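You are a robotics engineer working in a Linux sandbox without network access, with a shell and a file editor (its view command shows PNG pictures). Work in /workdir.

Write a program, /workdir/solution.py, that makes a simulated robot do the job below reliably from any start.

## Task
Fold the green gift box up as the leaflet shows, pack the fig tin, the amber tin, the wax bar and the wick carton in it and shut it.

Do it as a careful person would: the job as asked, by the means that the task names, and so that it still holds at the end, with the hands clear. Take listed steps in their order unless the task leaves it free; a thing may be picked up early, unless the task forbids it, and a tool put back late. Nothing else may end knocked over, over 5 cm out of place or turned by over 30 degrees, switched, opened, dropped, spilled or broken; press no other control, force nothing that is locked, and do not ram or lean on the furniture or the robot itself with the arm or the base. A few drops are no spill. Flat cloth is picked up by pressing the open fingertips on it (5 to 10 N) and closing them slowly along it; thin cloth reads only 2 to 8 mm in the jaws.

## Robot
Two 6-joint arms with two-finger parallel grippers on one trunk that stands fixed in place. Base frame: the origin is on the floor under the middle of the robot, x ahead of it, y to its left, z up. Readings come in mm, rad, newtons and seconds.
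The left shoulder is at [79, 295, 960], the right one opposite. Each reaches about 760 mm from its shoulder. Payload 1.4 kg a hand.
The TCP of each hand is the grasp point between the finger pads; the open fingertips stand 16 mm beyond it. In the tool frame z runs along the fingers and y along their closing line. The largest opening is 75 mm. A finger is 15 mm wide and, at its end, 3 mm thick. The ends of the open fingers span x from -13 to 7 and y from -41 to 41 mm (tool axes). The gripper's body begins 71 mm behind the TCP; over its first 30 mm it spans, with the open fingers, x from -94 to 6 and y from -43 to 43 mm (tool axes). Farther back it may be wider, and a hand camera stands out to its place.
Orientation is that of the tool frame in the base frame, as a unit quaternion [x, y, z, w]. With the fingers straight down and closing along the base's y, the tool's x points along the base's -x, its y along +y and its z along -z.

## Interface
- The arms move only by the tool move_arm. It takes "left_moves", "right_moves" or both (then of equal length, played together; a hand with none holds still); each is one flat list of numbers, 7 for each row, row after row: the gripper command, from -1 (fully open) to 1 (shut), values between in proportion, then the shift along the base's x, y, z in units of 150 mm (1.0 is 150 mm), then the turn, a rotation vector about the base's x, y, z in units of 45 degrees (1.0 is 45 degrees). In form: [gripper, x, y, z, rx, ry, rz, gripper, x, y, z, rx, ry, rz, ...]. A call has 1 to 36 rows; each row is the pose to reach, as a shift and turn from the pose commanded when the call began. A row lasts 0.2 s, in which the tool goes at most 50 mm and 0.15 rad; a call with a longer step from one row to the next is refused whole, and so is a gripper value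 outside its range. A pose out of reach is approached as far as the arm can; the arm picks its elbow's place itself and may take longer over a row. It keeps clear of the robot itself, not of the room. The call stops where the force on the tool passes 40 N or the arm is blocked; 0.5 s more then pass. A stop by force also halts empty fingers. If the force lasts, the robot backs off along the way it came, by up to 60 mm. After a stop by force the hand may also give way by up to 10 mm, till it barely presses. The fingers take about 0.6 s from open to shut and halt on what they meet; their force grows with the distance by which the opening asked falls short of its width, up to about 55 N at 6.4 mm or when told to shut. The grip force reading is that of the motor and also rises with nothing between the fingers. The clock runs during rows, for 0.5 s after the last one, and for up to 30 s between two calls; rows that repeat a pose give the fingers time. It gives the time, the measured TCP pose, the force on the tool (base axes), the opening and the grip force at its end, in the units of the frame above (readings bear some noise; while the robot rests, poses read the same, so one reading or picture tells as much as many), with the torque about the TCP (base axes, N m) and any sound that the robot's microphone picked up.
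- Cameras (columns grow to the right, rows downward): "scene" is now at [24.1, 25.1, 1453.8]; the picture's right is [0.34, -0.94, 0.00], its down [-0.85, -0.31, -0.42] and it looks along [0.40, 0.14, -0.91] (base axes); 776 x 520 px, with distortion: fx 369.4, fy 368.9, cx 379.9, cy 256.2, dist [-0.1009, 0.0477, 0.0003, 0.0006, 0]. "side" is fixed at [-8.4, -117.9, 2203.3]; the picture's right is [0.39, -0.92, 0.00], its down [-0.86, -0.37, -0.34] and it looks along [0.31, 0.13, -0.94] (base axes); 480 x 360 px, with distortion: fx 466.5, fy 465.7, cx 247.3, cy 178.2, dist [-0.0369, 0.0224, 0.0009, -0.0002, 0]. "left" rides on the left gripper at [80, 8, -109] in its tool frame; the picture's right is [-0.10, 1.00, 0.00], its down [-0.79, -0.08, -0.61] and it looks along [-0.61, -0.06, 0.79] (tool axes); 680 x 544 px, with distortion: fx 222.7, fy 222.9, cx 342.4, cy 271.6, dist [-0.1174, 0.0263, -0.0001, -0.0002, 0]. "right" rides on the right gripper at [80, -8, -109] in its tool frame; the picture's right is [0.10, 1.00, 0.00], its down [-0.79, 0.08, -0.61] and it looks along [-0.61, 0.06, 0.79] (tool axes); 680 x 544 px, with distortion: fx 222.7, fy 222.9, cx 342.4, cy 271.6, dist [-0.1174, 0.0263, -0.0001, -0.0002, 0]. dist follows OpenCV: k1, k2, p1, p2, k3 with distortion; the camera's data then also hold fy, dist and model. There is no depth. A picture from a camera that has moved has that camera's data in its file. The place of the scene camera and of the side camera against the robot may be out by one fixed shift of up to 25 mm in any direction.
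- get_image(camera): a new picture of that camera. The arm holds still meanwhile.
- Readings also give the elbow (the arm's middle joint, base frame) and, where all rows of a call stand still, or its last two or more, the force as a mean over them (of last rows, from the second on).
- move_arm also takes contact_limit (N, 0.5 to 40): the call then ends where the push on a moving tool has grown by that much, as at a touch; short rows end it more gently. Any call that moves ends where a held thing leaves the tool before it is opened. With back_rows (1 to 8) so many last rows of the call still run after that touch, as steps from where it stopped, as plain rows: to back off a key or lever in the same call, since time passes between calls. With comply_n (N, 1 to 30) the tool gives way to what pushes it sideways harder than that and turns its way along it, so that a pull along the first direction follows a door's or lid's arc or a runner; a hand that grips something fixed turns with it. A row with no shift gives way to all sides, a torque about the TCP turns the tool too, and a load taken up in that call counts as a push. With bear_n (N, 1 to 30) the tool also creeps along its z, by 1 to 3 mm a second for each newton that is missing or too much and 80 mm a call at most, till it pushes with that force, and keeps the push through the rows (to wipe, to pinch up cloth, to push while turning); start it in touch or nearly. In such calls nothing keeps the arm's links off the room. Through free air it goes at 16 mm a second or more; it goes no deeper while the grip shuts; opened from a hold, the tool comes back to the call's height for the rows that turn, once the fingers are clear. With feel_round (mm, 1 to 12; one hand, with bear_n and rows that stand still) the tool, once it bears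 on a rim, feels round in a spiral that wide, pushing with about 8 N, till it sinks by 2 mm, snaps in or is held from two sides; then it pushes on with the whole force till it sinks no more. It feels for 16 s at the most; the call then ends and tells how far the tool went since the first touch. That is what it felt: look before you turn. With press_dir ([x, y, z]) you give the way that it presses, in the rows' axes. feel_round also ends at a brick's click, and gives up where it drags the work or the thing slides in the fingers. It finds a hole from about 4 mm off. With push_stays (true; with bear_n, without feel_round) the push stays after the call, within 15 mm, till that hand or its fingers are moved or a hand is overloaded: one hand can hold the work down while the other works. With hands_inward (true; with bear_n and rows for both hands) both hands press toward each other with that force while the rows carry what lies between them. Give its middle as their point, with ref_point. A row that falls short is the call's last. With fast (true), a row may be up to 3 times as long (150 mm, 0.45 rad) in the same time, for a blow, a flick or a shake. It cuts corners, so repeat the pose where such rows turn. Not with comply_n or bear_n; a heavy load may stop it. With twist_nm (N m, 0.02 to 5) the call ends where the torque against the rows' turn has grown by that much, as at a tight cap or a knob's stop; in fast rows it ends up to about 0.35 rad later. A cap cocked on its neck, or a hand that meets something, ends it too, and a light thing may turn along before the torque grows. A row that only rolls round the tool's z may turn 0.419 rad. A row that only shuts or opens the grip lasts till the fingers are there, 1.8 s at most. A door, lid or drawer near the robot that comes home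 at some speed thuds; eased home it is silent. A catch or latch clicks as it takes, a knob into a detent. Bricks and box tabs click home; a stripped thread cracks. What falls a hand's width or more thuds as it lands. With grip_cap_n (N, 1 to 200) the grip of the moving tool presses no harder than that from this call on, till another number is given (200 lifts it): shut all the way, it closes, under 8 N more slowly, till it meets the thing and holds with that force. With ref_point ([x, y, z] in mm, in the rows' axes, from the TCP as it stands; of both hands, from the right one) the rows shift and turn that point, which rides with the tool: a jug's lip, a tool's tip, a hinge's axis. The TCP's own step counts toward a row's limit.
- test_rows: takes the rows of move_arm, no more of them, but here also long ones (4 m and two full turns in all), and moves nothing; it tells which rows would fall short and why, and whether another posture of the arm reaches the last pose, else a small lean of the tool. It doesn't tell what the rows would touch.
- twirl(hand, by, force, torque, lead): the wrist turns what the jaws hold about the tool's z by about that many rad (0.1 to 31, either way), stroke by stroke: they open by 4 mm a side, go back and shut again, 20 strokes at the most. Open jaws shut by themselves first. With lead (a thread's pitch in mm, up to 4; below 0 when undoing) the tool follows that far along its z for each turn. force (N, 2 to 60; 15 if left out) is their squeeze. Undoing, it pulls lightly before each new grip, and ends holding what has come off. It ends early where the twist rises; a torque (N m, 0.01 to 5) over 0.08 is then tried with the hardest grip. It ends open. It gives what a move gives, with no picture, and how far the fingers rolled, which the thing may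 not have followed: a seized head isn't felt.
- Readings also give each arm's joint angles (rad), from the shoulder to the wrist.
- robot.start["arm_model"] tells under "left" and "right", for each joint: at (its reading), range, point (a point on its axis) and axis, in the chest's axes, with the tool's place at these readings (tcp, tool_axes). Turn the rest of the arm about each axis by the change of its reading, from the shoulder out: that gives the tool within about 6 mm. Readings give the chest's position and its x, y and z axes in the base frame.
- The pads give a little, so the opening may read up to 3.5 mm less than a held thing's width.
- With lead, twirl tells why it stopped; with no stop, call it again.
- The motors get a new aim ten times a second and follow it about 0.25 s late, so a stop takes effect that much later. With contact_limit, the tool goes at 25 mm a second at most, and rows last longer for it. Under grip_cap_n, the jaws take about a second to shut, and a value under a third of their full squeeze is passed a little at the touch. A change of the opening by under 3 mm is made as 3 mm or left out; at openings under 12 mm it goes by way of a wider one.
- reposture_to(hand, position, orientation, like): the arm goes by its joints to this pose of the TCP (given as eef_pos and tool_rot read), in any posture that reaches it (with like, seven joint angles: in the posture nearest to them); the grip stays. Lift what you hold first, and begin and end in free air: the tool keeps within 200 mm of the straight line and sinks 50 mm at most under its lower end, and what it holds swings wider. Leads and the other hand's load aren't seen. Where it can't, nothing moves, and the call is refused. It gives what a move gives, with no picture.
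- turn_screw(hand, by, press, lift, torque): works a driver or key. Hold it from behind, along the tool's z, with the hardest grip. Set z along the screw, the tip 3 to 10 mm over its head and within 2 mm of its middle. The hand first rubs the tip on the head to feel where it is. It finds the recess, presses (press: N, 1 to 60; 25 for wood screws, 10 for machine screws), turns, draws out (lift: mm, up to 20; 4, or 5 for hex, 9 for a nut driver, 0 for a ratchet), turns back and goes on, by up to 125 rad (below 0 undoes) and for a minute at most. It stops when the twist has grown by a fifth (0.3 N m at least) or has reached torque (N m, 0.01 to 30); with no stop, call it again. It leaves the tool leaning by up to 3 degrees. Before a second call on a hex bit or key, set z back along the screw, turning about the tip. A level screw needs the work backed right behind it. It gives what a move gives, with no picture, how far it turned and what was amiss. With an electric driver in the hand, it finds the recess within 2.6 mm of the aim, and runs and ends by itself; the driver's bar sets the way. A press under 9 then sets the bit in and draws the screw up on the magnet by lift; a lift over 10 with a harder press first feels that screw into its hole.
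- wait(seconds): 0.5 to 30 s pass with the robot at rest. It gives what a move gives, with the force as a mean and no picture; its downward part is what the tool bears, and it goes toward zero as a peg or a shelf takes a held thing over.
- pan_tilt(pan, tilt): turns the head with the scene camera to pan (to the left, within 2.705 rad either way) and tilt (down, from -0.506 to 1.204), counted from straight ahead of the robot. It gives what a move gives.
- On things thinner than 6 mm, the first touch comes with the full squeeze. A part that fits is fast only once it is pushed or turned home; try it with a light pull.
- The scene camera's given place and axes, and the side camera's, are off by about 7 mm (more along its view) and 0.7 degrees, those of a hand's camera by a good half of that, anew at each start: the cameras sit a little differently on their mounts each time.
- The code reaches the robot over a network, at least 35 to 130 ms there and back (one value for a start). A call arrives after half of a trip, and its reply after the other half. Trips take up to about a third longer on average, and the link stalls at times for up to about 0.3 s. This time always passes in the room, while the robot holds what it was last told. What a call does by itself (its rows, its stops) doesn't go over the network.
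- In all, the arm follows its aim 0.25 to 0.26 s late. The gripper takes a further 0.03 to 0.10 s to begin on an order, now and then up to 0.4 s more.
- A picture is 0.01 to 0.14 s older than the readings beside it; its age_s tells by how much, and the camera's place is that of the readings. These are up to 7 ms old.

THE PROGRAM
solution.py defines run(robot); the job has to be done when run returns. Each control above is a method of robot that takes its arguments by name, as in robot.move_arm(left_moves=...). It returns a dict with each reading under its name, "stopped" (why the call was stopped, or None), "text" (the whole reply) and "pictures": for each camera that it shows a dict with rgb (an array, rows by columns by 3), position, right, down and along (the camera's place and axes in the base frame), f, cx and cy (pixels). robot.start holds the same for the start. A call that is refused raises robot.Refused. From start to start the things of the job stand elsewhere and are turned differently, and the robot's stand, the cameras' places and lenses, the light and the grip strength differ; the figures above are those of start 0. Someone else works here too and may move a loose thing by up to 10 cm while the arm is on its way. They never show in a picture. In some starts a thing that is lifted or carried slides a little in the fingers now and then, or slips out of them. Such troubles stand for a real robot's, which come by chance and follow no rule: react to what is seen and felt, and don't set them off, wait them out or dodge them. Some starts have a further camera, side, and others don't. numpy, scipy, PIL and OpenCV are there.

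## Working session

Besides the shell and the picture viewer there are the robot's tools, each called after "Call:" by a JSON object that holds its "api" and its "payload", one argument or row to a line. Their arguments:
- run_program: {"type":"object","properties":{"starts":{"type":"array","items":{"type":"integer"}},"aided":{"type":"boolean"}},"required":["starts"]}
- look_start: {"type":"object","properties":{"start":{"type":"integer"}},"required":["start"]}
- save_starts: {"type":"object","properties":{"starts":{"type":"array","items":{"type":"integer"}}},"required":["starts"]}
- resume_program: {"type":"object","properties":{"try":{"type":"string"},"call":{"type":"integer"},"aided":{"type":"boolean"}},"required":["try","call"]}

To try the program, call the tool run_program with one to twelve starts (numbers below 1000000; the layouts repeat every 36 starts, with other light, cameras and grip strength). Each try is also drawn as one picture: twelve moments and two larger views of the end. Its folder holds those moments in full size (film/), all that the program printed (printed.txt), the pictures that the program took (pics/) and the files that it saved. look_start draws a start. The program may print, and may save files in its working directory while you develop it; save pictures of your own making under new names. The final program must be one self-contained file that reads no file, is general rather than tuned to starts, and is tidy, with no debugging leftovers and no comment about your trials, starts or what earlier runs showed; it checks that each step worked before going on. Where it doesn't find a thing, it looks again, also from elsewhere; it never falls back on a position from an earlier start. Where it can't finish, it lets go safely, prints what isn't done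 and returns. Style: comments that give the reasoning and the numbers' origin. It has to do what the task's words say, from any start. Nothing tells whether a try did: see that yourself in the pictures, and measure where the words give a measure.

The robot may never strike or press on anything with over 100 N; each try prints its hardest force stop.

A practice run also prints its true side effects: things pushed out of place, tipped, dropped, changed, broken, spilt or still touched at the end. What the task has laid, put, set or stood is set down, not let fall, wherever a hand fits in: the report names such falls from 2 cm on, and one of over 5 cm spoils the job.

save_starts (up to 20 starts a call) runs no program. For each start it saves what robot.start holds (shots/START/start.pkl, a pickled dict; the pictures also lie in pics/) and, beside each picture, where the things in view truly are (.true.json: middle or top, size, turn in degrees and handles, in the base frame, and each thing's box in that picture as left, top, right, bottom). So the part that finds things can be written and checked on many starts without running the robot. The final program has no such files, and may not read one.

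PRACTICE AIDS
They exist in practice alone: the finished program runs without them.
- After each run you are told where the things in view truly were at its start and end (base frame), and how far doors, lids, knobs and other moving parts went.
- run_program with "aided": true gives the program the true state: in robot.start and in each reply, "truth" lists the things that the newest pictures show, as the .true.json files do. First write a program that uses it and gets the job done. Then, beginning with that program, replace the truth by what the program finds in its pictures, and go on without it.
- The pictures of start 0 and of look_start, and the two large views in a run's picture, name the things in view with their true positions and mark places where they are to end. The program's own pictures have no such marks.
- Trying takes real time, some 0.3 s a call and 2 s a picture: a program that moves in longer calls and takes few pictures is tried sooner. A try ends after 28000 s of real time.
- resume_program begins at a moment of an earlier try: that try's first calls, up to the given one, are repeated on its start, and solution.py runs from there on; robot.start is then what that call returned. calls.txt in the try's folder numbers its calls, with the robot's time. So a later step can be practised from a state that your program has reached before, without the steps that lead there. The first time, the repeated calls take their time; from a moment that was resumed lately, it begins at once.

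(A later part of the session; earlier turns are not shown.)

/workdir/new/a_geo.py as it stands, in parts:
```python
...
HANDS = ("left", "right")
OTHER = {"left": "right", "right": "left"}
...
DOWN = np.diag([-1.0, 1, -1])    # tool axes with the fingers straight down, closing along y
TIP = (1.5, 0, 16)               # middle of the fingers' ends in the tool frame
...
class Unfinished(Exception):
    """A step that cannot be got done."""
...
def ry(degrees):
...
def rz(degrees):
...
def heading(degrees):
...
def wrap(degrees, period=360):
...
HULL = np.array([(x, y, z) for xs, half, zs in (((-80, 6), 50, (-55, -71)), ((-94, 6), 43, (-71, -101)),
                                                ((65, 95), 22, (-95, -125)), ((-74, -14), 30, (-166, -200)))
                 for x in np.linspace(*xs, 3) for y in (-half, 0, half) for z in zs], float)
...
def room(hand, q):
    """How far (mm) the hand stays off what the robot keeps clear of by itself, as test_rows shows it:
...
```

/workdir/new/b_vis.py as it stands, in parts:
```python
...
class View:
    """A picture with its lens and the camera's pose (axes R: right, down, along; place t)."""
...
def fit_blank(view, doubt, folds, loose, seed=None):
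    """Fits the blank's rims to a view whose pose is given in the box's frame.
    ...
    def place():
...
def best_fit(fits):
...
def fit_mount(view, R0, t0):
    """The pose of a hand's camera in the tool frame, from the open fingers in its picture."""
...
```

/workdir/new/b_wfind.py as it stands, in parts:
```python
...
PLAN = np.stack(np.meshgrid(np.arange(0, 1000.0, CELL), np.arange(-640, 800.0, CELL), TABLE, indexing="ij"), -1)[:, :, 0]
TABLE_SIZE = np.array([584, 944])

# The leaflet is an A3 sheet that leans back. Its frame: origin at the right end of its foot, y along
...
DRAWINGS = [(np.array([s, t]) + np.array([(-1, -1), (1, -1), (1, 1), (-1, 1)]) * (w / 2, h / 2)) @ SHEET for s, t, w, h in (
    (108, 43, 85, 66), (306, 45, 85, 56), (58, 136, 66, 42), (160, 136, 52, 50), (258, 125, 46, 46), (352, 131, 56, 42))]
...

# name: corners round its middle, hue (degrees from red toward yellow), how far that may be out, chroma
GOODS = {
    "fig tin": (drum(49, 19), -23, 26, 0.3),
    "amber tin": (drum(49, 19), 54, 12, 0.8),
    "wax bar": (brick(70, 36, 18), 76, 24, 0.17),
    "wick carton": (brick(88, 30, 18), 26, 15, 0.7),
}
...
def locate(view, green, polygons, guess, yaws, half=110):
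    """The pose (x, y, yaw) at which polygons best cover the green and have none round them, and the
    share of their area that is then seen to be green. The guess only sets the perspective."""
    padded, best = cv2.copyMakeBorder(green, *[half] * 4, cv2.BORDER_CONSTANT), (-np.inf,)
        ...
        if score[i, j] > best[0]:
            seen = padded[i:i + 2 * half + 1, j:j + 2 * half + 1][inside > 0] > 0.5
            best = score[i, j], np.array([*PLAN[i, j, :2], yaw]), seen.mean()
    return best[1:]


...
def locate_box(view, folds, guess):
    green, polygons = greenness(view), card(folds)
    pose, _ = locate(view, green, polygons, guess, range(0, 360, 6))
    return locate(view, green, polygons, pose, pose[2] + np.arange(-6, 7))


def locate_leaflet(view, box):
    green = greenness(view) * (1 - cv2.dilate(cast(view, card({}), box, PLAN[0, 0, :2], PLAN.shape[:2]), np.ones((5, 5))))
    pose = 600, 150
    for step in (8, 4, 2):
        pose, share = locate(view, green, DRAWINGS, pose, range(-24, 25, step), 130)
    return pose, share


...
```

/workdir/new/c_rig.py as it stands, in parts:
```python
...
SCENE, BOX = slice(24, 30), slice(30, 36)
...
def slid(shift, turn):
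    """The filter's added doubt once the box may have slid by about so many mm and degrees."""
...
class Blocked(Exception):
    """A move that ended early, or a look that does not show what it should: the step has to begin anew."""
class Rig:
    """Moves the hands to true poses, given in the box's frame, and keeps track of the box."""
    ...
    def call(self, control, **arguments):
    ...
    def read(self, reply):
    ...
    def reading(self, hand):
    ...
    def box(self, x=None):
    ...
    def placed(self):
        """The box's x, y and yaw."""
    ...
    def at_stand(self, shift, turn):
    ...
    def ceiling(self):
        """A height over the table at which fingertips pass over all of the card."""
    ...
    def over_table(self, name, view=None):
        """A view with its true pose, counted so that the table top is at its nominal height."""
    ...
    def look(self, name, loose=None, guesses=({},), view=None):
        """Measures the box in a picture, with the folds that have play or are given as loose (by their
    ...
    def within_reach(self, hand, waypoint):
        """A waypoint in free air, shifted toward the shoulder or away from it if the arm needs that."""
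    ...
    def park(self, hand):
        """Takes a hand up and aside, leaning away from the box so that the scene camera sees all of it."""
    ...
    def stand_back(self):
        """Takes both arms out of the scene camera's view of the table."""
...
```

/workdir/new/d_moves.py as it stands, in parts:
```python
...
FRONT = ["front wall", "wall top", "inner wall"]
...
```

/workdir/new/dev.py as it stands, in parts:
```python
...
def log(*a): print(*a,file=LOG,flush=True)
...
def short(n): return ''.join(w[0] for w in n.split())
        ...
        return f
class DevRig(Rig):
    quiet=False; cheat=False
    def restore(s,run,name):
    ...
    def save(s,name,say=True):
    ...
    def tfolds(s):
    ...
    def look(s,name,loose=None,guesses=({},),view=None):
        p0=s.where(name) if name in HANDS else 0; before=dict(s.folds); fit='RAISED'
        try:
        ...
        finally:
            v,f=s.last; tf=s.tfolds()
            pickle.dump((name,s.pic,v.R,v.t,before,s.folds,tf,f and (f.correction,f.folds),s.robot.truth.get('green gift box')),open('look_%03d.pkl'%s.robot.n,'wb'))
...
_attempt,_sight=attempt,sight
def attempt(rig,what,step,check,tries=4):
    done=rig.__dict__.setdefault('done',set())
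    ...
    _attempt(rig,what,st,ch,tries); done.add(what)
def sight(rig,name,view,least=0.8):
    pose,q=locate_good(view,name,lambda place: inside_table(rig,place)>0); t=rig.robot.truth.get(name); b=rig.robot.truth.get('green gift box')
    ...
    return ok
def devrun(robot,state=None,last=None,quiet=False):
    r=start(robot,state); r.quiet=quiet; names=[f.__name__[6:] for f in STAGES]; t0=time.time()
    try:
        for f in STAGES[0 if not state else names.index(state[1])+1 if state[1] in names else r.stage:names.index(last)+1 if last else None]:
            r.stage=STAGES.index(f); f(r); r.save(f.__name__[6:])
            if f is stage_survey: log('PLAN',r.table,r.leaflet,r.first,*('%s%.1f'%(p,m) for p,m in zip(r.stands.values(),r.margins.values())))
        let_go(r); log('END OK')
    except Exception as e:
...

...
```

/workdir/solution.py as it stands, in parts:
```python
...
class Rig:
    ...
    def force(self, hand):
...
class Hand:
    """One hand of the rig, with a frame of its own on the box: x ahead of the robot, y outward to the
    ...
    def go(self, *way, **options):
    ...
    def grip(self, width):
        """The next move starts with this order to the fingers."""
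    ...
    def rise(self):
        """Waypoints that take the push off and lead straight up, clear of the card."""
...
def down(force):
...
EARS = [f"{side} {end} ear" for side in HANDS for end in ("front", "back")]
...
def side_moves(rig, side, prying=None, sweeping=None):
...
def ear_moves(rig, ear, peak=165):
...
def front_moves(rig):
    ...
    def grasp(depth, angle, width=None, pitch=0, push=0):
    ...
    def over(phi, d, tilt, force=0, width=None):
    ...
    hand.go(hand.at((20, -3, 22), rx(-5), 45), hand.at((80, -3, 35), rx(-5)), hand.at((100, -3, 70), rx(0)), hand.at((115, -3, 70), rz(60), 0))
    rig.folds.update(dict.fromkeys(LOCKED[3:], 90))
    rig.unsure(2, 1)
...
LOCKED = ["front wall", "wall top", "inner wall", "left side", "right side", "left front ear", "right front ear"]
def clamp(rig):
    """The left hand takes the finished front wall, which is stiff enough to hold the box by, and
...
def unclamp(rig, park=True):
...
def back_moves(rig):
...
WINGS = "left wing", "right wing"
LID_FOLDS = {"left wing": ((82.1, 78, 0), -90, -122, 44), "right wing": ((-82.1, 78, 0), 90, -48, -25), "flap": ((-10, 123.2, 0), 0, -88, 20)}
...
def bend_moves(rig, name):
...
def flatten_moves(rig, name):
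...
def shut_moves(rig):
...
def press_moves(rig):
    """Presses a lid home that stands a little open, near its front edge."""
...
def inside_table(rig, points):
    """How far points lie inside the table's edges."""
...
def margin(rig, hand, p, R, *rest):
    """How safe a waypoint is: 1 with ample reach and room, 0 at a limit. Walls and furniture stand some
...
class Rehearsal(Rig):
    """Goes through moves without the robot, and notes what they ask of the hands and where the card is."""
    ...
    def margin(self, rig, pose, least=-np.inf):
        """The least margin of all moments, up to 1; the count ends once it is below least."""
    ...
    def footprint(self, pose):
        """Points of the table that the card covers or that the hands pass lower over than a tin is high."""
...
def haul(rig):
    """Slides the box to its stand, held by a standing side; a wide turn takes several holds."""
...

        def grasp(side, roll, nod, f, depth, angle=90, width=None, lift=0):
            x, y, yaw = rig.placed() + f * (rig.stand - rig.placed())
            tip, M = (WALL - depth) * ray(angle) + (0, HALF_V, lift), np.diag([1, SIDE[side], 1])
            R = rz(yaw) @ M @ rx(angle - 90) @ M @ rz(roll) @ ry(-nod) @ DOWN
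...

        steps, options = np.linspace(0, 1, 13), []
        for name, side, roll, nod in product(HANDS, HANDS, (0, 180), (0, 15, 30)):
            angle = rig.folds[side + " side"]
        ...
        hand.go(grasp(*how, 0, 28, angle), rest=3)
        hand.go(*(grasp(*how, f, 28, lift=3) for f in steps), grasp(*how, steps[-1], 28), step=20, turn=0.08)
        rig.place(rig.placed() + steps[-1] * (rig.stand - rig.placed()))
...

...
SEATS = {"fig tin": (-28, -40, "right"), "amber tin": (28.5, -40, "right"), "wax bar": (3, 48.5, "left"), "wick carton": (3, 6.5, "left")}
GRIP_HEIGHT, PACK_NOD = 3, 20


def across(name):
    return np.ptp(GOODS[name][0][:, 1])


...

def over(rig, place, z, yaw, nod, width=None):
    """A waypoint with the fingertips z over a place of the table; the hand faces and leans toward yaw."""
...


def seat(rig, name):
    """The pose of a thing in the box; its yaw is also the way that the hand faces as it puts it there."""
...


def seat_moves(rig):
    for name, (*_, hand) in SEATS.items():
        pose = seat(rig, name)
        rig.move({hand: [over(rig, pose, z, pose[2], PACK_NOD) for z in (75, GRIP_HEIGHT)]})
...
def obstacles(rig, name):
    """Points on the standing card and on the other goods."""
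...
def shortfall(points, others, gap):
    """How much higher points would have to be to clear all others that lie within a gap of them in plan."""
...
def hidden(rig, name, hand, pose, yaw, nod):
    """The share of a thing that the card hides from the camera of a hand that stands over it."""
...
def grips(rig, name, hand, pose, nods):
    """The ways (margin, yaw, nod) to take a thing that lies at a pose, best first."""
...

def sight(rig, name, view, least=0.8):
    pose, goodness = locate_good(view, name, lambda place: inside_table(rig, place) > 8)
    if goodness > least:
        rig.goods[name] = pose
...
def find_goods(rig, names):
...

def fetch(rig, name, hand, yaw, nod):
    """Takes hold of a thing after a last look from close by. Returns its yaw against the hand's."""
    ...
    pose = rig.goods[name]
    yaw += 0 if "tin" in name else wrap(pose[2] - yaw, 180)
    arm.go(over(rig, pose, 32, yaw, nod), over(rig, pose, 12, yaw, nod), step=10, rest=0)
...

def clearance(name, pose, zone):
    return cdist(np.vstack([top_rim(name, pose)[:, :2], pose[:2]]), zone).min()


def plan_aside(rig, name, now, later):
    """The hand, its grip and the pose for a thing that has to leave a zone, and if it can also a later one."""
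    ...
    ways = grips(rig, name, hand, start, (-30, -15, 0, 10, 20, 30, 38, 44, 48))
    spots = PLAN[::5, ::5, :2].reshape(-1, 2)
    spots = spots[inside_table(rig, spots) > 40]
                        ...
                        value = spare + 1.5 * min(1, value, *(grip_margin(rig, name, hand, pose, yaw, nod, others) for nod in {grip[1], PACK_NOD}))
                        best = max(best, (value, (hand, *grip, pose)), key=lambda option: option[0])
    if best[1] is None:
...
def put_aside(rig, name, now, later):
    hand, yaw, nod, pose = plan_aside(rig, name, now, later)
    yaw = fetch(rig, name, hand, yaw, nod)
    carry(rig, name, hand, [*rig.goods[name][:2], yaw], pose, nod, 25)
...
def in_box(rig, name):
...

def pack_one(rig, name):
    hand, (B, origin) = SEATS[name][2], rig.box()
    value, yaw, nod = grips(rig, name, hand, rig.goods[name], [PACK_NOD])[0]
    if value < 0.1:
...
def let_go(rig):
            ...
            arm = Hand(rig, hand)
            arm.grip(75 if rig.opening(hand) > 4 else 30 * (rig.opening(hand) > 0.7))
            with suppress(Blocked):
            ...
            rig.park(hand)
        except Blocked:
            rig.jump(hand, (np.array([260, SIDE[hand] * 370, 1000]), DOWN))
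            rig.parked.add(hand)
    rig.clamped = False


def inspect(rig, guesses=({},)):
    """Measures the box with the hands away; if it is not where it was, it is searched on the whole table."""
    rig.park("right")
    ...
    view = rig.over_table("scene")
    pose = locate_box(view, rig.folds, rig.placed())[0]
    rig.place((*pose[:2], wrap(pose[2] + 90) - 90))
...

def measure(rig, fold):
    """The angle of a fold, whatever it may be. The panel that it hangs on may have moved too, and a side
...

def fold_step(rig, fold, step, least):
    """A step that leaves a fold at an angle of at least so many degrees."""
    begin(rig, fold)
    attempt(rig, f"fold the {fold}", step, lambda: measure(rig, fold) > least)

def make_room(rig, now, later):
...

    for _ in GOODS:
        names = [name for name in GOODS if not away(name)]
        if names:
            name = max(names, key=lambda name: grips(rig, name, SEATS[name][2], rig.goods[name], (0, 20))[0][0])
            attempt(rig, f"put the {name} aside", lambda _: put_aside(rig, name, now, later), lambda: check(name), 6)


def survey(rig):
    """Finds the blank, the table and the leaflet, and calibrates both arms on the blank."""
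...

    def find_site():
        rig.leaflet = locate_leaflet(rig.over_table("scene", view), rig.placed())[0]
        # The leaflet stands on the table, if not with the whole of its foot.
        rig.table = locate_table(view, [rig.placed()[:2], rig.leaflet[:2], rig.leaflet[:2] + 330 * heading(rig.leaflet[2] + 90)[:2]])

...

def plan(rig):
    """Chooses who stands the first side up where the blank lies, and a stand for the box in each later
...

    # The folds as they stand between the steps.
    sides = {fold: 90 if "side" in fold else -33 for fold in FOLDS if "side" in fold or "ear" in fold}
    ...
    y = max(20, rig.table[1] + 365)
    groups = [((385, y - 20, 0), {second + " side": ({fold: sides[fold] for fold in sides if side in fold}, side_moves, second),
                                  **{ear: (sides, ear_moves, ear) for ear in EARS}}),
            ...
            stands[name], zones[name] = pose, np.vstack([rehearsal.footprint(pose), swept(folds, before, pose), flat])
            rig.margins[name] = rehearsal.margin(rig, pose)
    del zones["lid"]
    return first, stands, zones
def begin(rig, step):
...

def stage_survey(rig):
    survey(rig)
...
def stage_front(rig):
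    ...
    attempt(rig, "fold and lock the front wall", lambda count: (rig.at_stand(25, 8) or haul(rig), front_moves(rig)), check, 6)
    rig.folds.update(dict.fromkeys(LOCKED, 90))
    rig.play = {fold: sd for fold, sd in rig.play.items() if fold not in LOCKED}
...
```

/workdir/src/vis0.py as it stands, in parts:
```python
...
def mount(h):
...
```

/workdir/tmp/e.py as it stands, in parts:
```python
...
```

```bash
cd /workdir; python - <<'E'
import sys,re; sys.path.insert(0,'tmp')
from ed import *
sub('d_moves','rig.folds.update(dict.fromkeys(LOCKED[3:], 90))','rig.folds.update(dict.fromkeys(LOCKED, 90))')
sub('f_steps','''        def grasp(side, roll, nod, f, depth, angle=90, width=None, lift=0):
''','''        def grasp(side, roll, nod, f, depth, angle=90, width=None, lift=0):
            """A hold on a side, with the box the fraction f of its way along."""
''')
sub('f_steps','''        steps, options = np.linspace(0, 1, 13), []
''','''        # Of all holds, that one is taken which gets the box farthest within the arm's reach.
        steps, options = np.linspace(0, 1, 13), []
''')
sub('f_steps','''        hand.go(*(grasp(*how, f, 28, lift=3)''','''        # Lifted by 3 mm, the card does not drag under the weight of the sagging hand.
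        hand.go(*(grasp(*how, f, 28, lift=3)''')
sub('f_steps','''GRIP_HEIGHT, PACK_NOD = 3, 20
''','''# The fingertips grip 3 mm over the table. Leaning by 20 degrees, the hand reaches all over the table,
# and its body clears the box's walls; other leans serve to move a thing out of a tight spot.
GRIP_HEIGHT, PACK_NOD = 3, 20
NODS = -30, -15, 0, 10, 20, 30, 38, 44, 48
''')
sub('f_steps','''def across(name):
''','''def across(name):
    """The width by which a thing is gripped."""
''')
block('f_steps','def over(rig','def seat(rig','''def over(rig, place, z, yaw, nod, width=None, push=0):
    """A waypoint with the fingertips z over a place of the table; the hand faces and leans toward yaw."""
    R = rz(yaw) @ ry(-nod) @ DOWN
    return np.array([*place[:2], rig.box()[1][2] + z]) - R @ TIP, R, width, np.r_[down(push), 0, 0, 0]


''')
sub('f_steps','''def seat_moves(rig):
''','''def seat_moves(rig):
    """What the packing asks of the hands at the box, for the choice of its stand."""
''')
sub('f_steps','''def sight(rig, name, view, least=0.8):
''','''def sight(rig, name, view, least=0.8):
    """Notes where a view shows a thing. One that is in full sight covers its outline by 0.85 or more."""
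''')
block('f_steps','def fetch(','    yaw += 0 if','''def hover(rig, name, hand, yaw, nod, width):
    """Brings a hand over a thing for a last look from close by, since someone may have moved it. Returns its pose."""
    before, arm = rig.goods[name], Hand(rig, hand)
    rig.park(OTHER[hand])
    arm.go(*arm.rise(), rig.within_reach(hand, over(rig, before, rig.ceiling(), yaw, nod, width)),
           over(rig, before, 55, yaw, nod), grip_cap_n=200)
    seen = sight(rig, name, rig.over_table(hand), 0.72) or hidden(rig, name, hand, before, yaw, nod) > 0.15
    if not seen or np.linalg.norm((rig.goods[name] - before)[:2]) > 25:
        raise Blocked(f"the {name} is not where it was")
    return rig.goods[name]


def fetch(rig, name, hand, yaw, nod):
    """Takes hold of a thing. Returns the way that the hand then faces."""
    pose, arm = hover(rig, name, hand, yaw, nod, across(name) + 22), Hand(rig, hand)
''')
block('f_steps','def plan_aside(','    spots = PLAN','''def drag(rig, name):
    """Draws a thing that the open fingers cannot get round to where they can, with the shut ones on its top."""
    hand, start, others = SEATS[name][2], rig.goods[name], obstacles(rig, name)

    def worth(shift):
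        gap = min(clearance(name, start + f * shift, others[:, :2]) for f in (0.25, 0.5, 0.75, 1))
        return min(grips(rig, name, hand, start + shift, [PACK_NOD])[0][0], gap / 10,
                   (inside_table(rig, start + shift) - 35) / 10) - np.linalg.norm(shift) / 500

    def safety(way):
        waypoints = [over(rig, start + f * shift, z, *way) for f in (0, 1) for z in (top, 55)]
        clear = all(shortfall(p + HULL @ R.T, others, 28) <= 0 for p, R, *_ in waypoints)
        return min(1, *(margin(rig, hand, *waypoint) for waypoint in waypoints)) - 9 * (not clear) - abs(way[1]) / 200

    top, shift = np.ptp(GOODS[name][0][:, 2]), max((d * heading(a) for d in (50, 90) for a in range(0, 360, 30)), key=worth)
    way = max(product(range(-180, 180, 30), NODS), key=safety)
    if safety(way) < 0:
        raise Unfinished(f"the {name} is out of reach")
    pose, arm = hover(rig, name, hand, *way, 60), Hand(rig, hand)
    arm.go(over(rig, pose, 40, *way, 0), over(rig, pose, top + 6, *way), step=6)
    # The rubber tips hold better than the table does; 4 N leave no dent.
    arm.go(over(rig, pose, top, *way), over(rig, pose, top, *way, push=4), step=3, rest=2)
    arm.go(over(rig, pose + shift, top, *way, push=4), step=6, rest=2)
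    arm.go(over(rig, pose + shift, top, *way), over(rig, pose + shift, 55, *way), over(rig, pose + shift, 70, *way, 60), step=10)
    rig.goods[name] = pose + shift


def plan_aside(rig, name, ways, now, later):
    """The grip (yaw, nod) and the new pose for a thing that has to leave a zone, and if it can also a
    later one. Spots are worth their distance from the zones, up to 30 mm, and their safety for the hand."""
    hand, start, others = SEATS[name][2], rig.goods[name], obstacles(rig, name)
''')
sub('f_steps','(value, (hand, *grip, pose))','(value, (*grip, pose))')
sub('f_steps','''    hand, yaw, nod, pose = plan_aside(rig, name, now, later)
''','''    hand = SEATS[name][2]
    ways = grips(rig, name, hand, rig.goods[name], NODS)
    if ways[0][0] <= 0:
        return drag(rig, name)
    yaw, nod, pose = plan_aside(rig, name, ways, now, later)
''')
sub('f_steps','''def clearance(name, pose, zone):
''','''def clearance(name, pose, zone):
    """How far a thing at a pose stays off the points of a zone."""
''')
sub('f_steps','''def pack_one(rig, name):
''','''def pack_one(rig, name):
    """Puts a thing in its seat, or first where the hand can take it as the seat needs."""
''')
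sub('f_steps','''            arm.grip(75 if rig.opening''','''            # Fingers that are shut on nothing stay so, and those on card open only as far as the box has room.
            arm.grip(75 if rig.opening''')
block('f_steps','def attempt(','def measure(','''def insist(rig, action, *arguments):
    """For looks and other actions that do no harm when begun anew."""
    for _ in range(2):
        try:
            return action(*arguments)
        except Blocked as why:
            print(why)
            let_go(rig)
    return action(*arguments)


def attempt(rig, what, step, check, tries=5):
    """Does a step till its check, which looks for itself, is content."""
    for _ in range(tries):
        try:
            step()
        except Blocked as why:
            print(f"{what}: {why}")
            let_go(rig)
        if insist(rig, check):
            return
    raise Unfinished(f"could not {what}")


''')
sub('f_steps','''def fold_step(rig, fold, step, least):''','''def fold_step(rig, fold, step, least, tries=5):''')
sub('f_steps','''lambda: measure(rig, fold) > least)''','''lambda: measure(rig, fold) > least, tries)''')
sub('f_steps','''    for _ in GOODS:
        names''','''    # The thing that is easiest to take goes first, which makes room round the others.
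    for _ in GOODS:
        names''')
sub('f_steps','lambda _: put_aside(','lambda: put_aside(')
block('f_steps','def survey(','    def find_site','''def find_blank(rig):
    """Turns the head till the scene camera shows the flat blank; there it stays. Returns that view."""
    rig.stand_back()
    for pan, tilt in ((0.0, 1.05), (0.0, 1.15), (0.25, 1.05), (-0.25, 1.05)):
        rig.call("pan_tilt", pan=pan, tilt=tilt)
        view = rig.over_table("scene")
        pose = locate_box(view, {}, (400, 0))
        rig.place((*pose[:2], wrap(pose[2] + 90) - 90))
        rig.P[BOX, BOX] = slid(20, 2)[BOX, BOX] + np.diag([0, 0, 9, 0, 0, 0])
        with suppress(Blocked):
            if rig.look("scene", view=view):
                return view
    raise Unfinished("the blank is not to be seen")


def survey(rig):
    """Finds the blank, the table, the leaflet and the goods, and calibrates both arms on the blank."""
    for hand in HANDS:
        view, (p, R) = View(rig.robot.start["pictures"][hand]), rig.reading(hand)
        rig.mount[hand] = fit_mount(view, R.T @ view.R, (view.t - p) @ R)
    view = insist(rig, find_blank, rig)

''')
sub('f_steps','''locate_leaflet(rig.over_table("scene", view), rig.placed())[0]''','''locate_leaflet(rig.over_table("scene", view), rig.placed())''')
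sub('f_steps','''locate_box(view, rig.folds, rig.placed())[0]''','''locate_box(view, rig.folds, rig.placed())''')
sub('f_steps','''    find_site()
    for name in HANDS:
''','''    find_site()
    # Four looks in postures like those of the work tell the six joints' errors apart.
    for name in HANDS:
''')
sub('f_steps','''                except Blocked:
                    inspect(rig)
        hand.park()
    find_site()
    find_goods(rig, [name for name in GOODS if not sight(rig, name, view)])
''','''                except Blocked:
                    insist(rig, inspect, rig)
        insist(rig, hand.park)
    # The scene camera's own error is now known too.
    find_site()
    insist(rig, find_goods, rig, [name for name in GOODS if not sight(rig, name, view)])
    rig.first, rig.stands, rig.zones = plan(rig)
''')
block('f_steps','def plan(rig)','    # The folds as they stand','''def first_ways(rig, side):
    """How a side is best pried and swept up where the blank lies, with nothing yet to move it by: the
    margin, and the arguments of both moves. The side's own hand, with little lean, is preferred."""
    pose = rig.placed()

    def best(move, folds, *more):
        ways = sorted(product(HANDS, (0, 180), (0, 15, 30), *more), key=lambda how: (how[0] != side) + np.abs(how[2:]) @ (0.07, 0.01)[:len(how) - 2])
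        found = -np.inf, None
        for rank, how in enumerate(ways):
            price = 0.4 * rank / len(ways)
            if 1 - price > found[0]:
                value = Rehearsal(pose, folds, move, side, *how).margin(rig, pose, found[0] + price) - price
                found = max(found, (value, how), key=lambda option: option[0])
        return found

    values, ways = zip(best(pry, {}), best(sweep, {side + " side": 10}, (0, -70, 70, -130, 160)))
    return min(values), *ways


def plan(rig):
    """Chooses the side to begin with, and a stand for the box in each later step. Returns that side, the
    stands, and the zone of the table that each step needs."""
    pose, ways = rig.placed(), {side: first_ways(rig, side) for side in HANDS}
    first = max(HANDS, key=lambda side: ways[side][0])
    second, rehearsal = OTHER[first], Rehearsal(pose, {}, side_moves, first, *ways[first][1:])
    stands, zones = {first + " side": pose}, {first + " side": rehearsal.footprint(pose)}

''')
sub('f_steps','for fold in sides if side in fold}','for fold in sides if first in fold}')
sub('f_steps','''    groups = [((385''','''    # Sides and ears are folded with the lid pointing away, so that each hand has its own side. From then on
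    # the lid points to the right, and the left hand holds the front wall. Steps of a group share a stand if they can.
    groups = [((385''')
sub('f_steps','''            rig.margins[name] = rehearsal.margin(rig, pose)
''','')
sub('f_steps','''    del zones["lid"]''','''    # By the time that the lid is shut, no goods lie about.
    del zones["lid"]''')
block('f_steps','def stage_survey',None,'''def fold_sides(rig):
    first, second = rig.first, OTHER[rig.first]
    # Prying hangs on friction and does not take every time, so it is given more tries.
    fold_step(rig, first + " side", lambda: side_moves(rig, first, *first_ways(rig, first)[1:]), 78, 8)
    fold_step(rig, second + " side", lambda: (haul(rig), side_moves(rig, second)), 78, 8)


def fold_ears(rig):
    for ear in EARS:
        fold_step(rig, ear, lambda: (haul(rig), ear_moves(rig, ear)), 65)


def fold_front(rig):
    def check():
        inspect(rig, [dict(zip(FRONT, angles)) for angles in ((90, 90, 90), *product((3, 25, 50), (3, 30, 55), (3, 30, 60)))])
        # The wall springs back to some 50 degrees unless the inner wall is caught. Whether that is by
        # its tabs cannot be seen from above, but they click.
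        if rig.folds["front wall"] > 75:
            rig.folds.update(zip(FRONT, (90, 82, 97)))
        return rig.folds["front wall"] > 75 and rig.locked

    begin(rig, "front wall")
    attempt(rig, "turn the box", lambda: haul(rig), lambda: rig.at_stand(12, 4))
    # A pull on a side would spring an inner wall that is only wedged, so the box is left if it is near its stand.
    attempt(rig, "fold and lock the front wall", lambda: (rig.at_stand(25, 8) or haul(rig), front_moves(rig)), check, 7)
    rig.folds.update(dict.fromkeys(LOCKED, 90))
    rig.play = {fold: sd for fold, sd in rig.play.items() if fold not in LOCKED}


def fold_back(rig):
    rig.play["lid"] = 2
    fold_step(rig, "back wall", lambda: back_moves(rig), 15)
    rig.play["back wall"] = 4


def settle_box(rig):
    """Leaves the box at its stand, and the left hand out of the way."""
    if not rig.at_stand(15, 5):
        rig.park("right")
        clamp(rig)
    unclamp(rig)


def fold_lid_flaps(rig):
    for name in LID_FOLDS:
        fold_step(rig, name, lambda: bend_moves(rig, name), 42)
    for name in WINGS:
        begin(rig, name + " crease")
        attempt(rig, f"crease the {name}", lambda: (settle_box(rig), flatten_moves(rig, name)), lambda: rig.folds[name] > 88 or measure(rig, name) > 85)


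def pack_goods(rig):
    def check(name):
        if not in_box(rig, name):
            inspect(rig)
            find_goods(rig, [name])
        return in_box(rig, name)

    begin(rig, "goods")
    attempt(rig, "slide the box into reach", lambda: settle_box(rig), lambda: rig.at_stand(20, 5))
    for name in SEATS:
        attempt(rig, f"pack the {name}", lambda: pack_one(rig, name), lambda: check(name), 8)


def shut_lid(rig):
    open_ = {fold: rig.folds[fold] for fold in ("back wall", "lid", *LID_FOLDS)}

    def turn():
        """How far the lid has come round: 180 degrees when it lies level. Its picture tells that to about 3."""
        return rig.folds["back wall"] + rig.folds["lid"]

    def check():
        inspect(rig, [dict.fromkeys(open_, 90), *({**open_, "back wall": wall, "lid": lid} for wall in (30, 50, 70) for lid in (0, 20, 40, 60))])
        return turn() > 174

    rig.stand = rig.stands["lid"]
    insist(rig, inspect, rig)
    attempt(rig, "shut the lid", lambda: press_moves(rig) if turn() > 150 else shut_moves(rig), check)


# In the leaflet's order.
STAGES = {"finding the things": survey, "the sides": fold_sides, "the ears": fold_ears, "the front wall": fold_front,
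          "the back wall": fold_back, "the lid's wings and flap": fold_lid_flaps, "packing": pack_goods, "shutting the lid": shut_lid}


def run(robot):
    rig, left_to_do = Rig(robot), list(STAGES)
    try:
        for name, stage in STAGES.items():
            stage(rig)
            left_to_do.remove(name)
    except Exception as why:    # whatever it was, the hands have to let go
        print(f"Stopped: {why}. Not done: {', '.join(left_to_do)}.")
    try:
        let_go(rig)
    except Blocked as why:
        print(f"The hands are open, but could not be taken away: {why}")
    if not left_to_do:
        print("The box is folded, packed and shut.")
''')
sub('b_wfind','''have none round them, and the
    share of their area that is then seen to be green. The guess only sets the perspective."""''','''have none round them.
    The guess only sets the perspective."""''')
sub('b_wfind','''            seen = padded[i:i + 2 * half + 1, j:j + 2 * half + 1][inside > 0] > 0.5
            best = score[i, j], np.array([*PLAN[i, j, :2], yaw]), seen.mean()
    return best[1:]''','''            best = score[i, j], np.array([*PLAN[i, j, :2], yaw])
    return best[1]''')
sub('b_wfind','pose, _ = locate(view','pose = locate(view')
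sub('b_wfind','''        pose, share = locate(view, green, DRAWINGS, pose, range(-24, 25, step), 130)
    return pose, share''','''        pose = locate(view, green, DRAWINGS, pose, range(-24, 25, step), 130)
    return pose''')
sub('b_wfind','''def locate_leaflet(view, box):
''','''def locate_leaflet(view, box):
    """The pose of the leaflet's foot, from the green that is not the blank's. It faces the robot, within 24 degrees."""
''')
sub('b_wfind','''TABLE_SIZE = np.array([584, 944])
''','''TABLE_SIZE = np.array([584, 944])   # measured; its edges run along the base's axes
''')
sub('b_wfind','''# name: corners round its middle, hue''','''# name: corners round its middle (measured), hue''')
# dev layer
s=open('new/dev.py').read()
s=s.replace("class DevRig(Rig):\n","_best_fit,LAST=best_fit,[None,None]\n_fit_blank=fit_blank\ndef fit_blank(view,*a):\n    LAST[0]=view; return _fit_blank(view,*a)\ndef best_fit(fits):\n    f=_best_fit(fits)\n    if LAST[1] is None or f and f.fits.mean()>max(LAST[1].fits.mean(),.55)+.08: LAST[1]=f\n    return f\nclass DevRig(Rig):\n    def force(s,h): return np.array(s.reply.get(h+'_mean force',s.reply[h+'_ft_force']))@s.box()[0]\n")
s=s.replace("before=dict(s.folds); fit='RAISED'","before=dict(s.folds); fit='RAISED'; LAST[1]=None").replace("v,f=s.last;","v,f=LAST;")
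i=s.index("def attempt(rig"); j=s.index("def sight(rig")
s=s[:i]+'''def attempt(rig,what,step,check,tries=5):
    done=rig.__dict__.setdefault('done',set()); c=[0]
    if what in done and 'aside' not in what: return
    def st():
        log('TRY',what,c[0],'call',rig.robot.n); c[0]+=1; rig.save('%d'%rig.robot.n,False)
        try: step()
        except Blocked as e: log('BLOCKED',e); raise
    def ch():
        try: ok=check()
        except Blocked as e: log('BLOCKED in check',e); raise
        log('  =>',what,ok,'|',' '.join('%s=%.0f'%(short(n),a) for n,a in rig.tfolds().items() if abs(a)>3)); return ok
    _attempt(rig,what,st,ch,tries); done.add(what)
'''+s[j:]
i=s.index("def devrun("); j=s.index("        let_go(r); log('END OK')")
s=s[:i]+'''def devrun(robot,state=None,last=None,quiet=False):
    r=start(robot,state); r.quiet=quiet; stages=list(STAGES.values()); names=[f.__name__ for f in stages]; t0=time.time()
    try:
        for f in stages[0 if not state else names.index(state[1])+1 if state[1] in names else r.stage:names.index(last)+1 if last else None]:
            r.stage=stages.index(f); f(r); r.save(f.__name__)
            if f is survey: log('PLAN',r.table,r.leaflet,r.first,*r.stands.values())
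'''+s[j:]
open('new/dev.py','w').write(s)
E
cat > mk.sh <<'E'
cd /workdir/new; cat a_geo.py b_vis.py b_wfind.py c_rig.py [def]_*.py > ../tmp/final.py; cd ..; cp tmp/final.py solution.py
[ "$1" = final ] || cat new/dev.py tmp/e.py >> solution.py; python -m py_compile solution.py
E
echo 'def run(robot): devrun(robot)' > tmp/e.py; sh mk.sh; python -m pyflakes tmp/final.py; wc tmp/final.py; cat tmp/t36.py
```

```text
  2272  15876 111980 tmp/final.py
exec(open('/workdir/tmp/t20.py').read())
import time
for run in sys.argv[1:]:
    r=load(run,'survey'); r.margins={}; t0=time.time(); first,stands,zones=plan(r)
    print(run[4:],r.table,first[0][0],*(w[0][0]+'%s'%np.array(w[1:]) for w in first[1:]),*('%s%.1f'%(p if k==0 or (p!=list(stands.values())[k-1]).any() else '',m) for k,(p,m) in enumerate(zip(stands.values(),r.margins.values()))),'%.0fs'%(time.time()-t0),flush=True)
python3.13: No module named pyflakes
```

```bash
cd /workdir && cat mk.sh && wc -l new/*.py && ls tmp | head -100
```

```text
cd /workdir/new; cat a_geo.py b_vis.py b_wfind.py c_rig.py [def]_*.py > ../tmp/final.py; cd ..; cp tmp/final.py solution.py
[ "$1" = final ] || cat new/dev.py tmp/e.py >> solution.py; python -m py_compile solution.py
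   264 new/a_geo.py
   230 new/b_vis.py
   180 new/b_wfind.py
   361 new/c_rig.py
   480 new/d_moves.py
   131 new/dev.py
   118 new/e_plan.py
   639 new/f_steps.py
  2403 total
a.png
an.py
b.png
d_old.py
dry.py
e.py
e_070.py
e_071.py
e_074.py
e_077.py
e_079.py
e_080.py
e_082.py
e_083.py
e_front.py
e_lib.py
e_lid.py
e_lock.py
e_pack.py
e_park.py
ed.py
fcal.py
final.py
geo.py
guard.py
kin0.py
lay.py
layouts.pkl
lib.py
log.txt
m.py
mont.py
mont0.png
mont1.png
mont2.png
o1.txt
o2.txt
outline.py
p.py
p1.py
p2.py
p3.py
p4.py
p5.py
s1.py
s2.py
t1.py
t10.py
t11.py
t12.py
t2.py
t20.py
t21.py
t22.py
t23.py
t24.py
t25.py
t3.py
t30.py
t31.py
t32.py
t33.py
t34.py
t35.py
t36.py
t37.py
t4.py
t40.py
t41.py
t42.py
t43.py
t44.py
t45.py
t46.py
t5.py
t6.py
t7.py
t8.py
t9.py
tables.pkl
true.pkl
v.py
w.py
```

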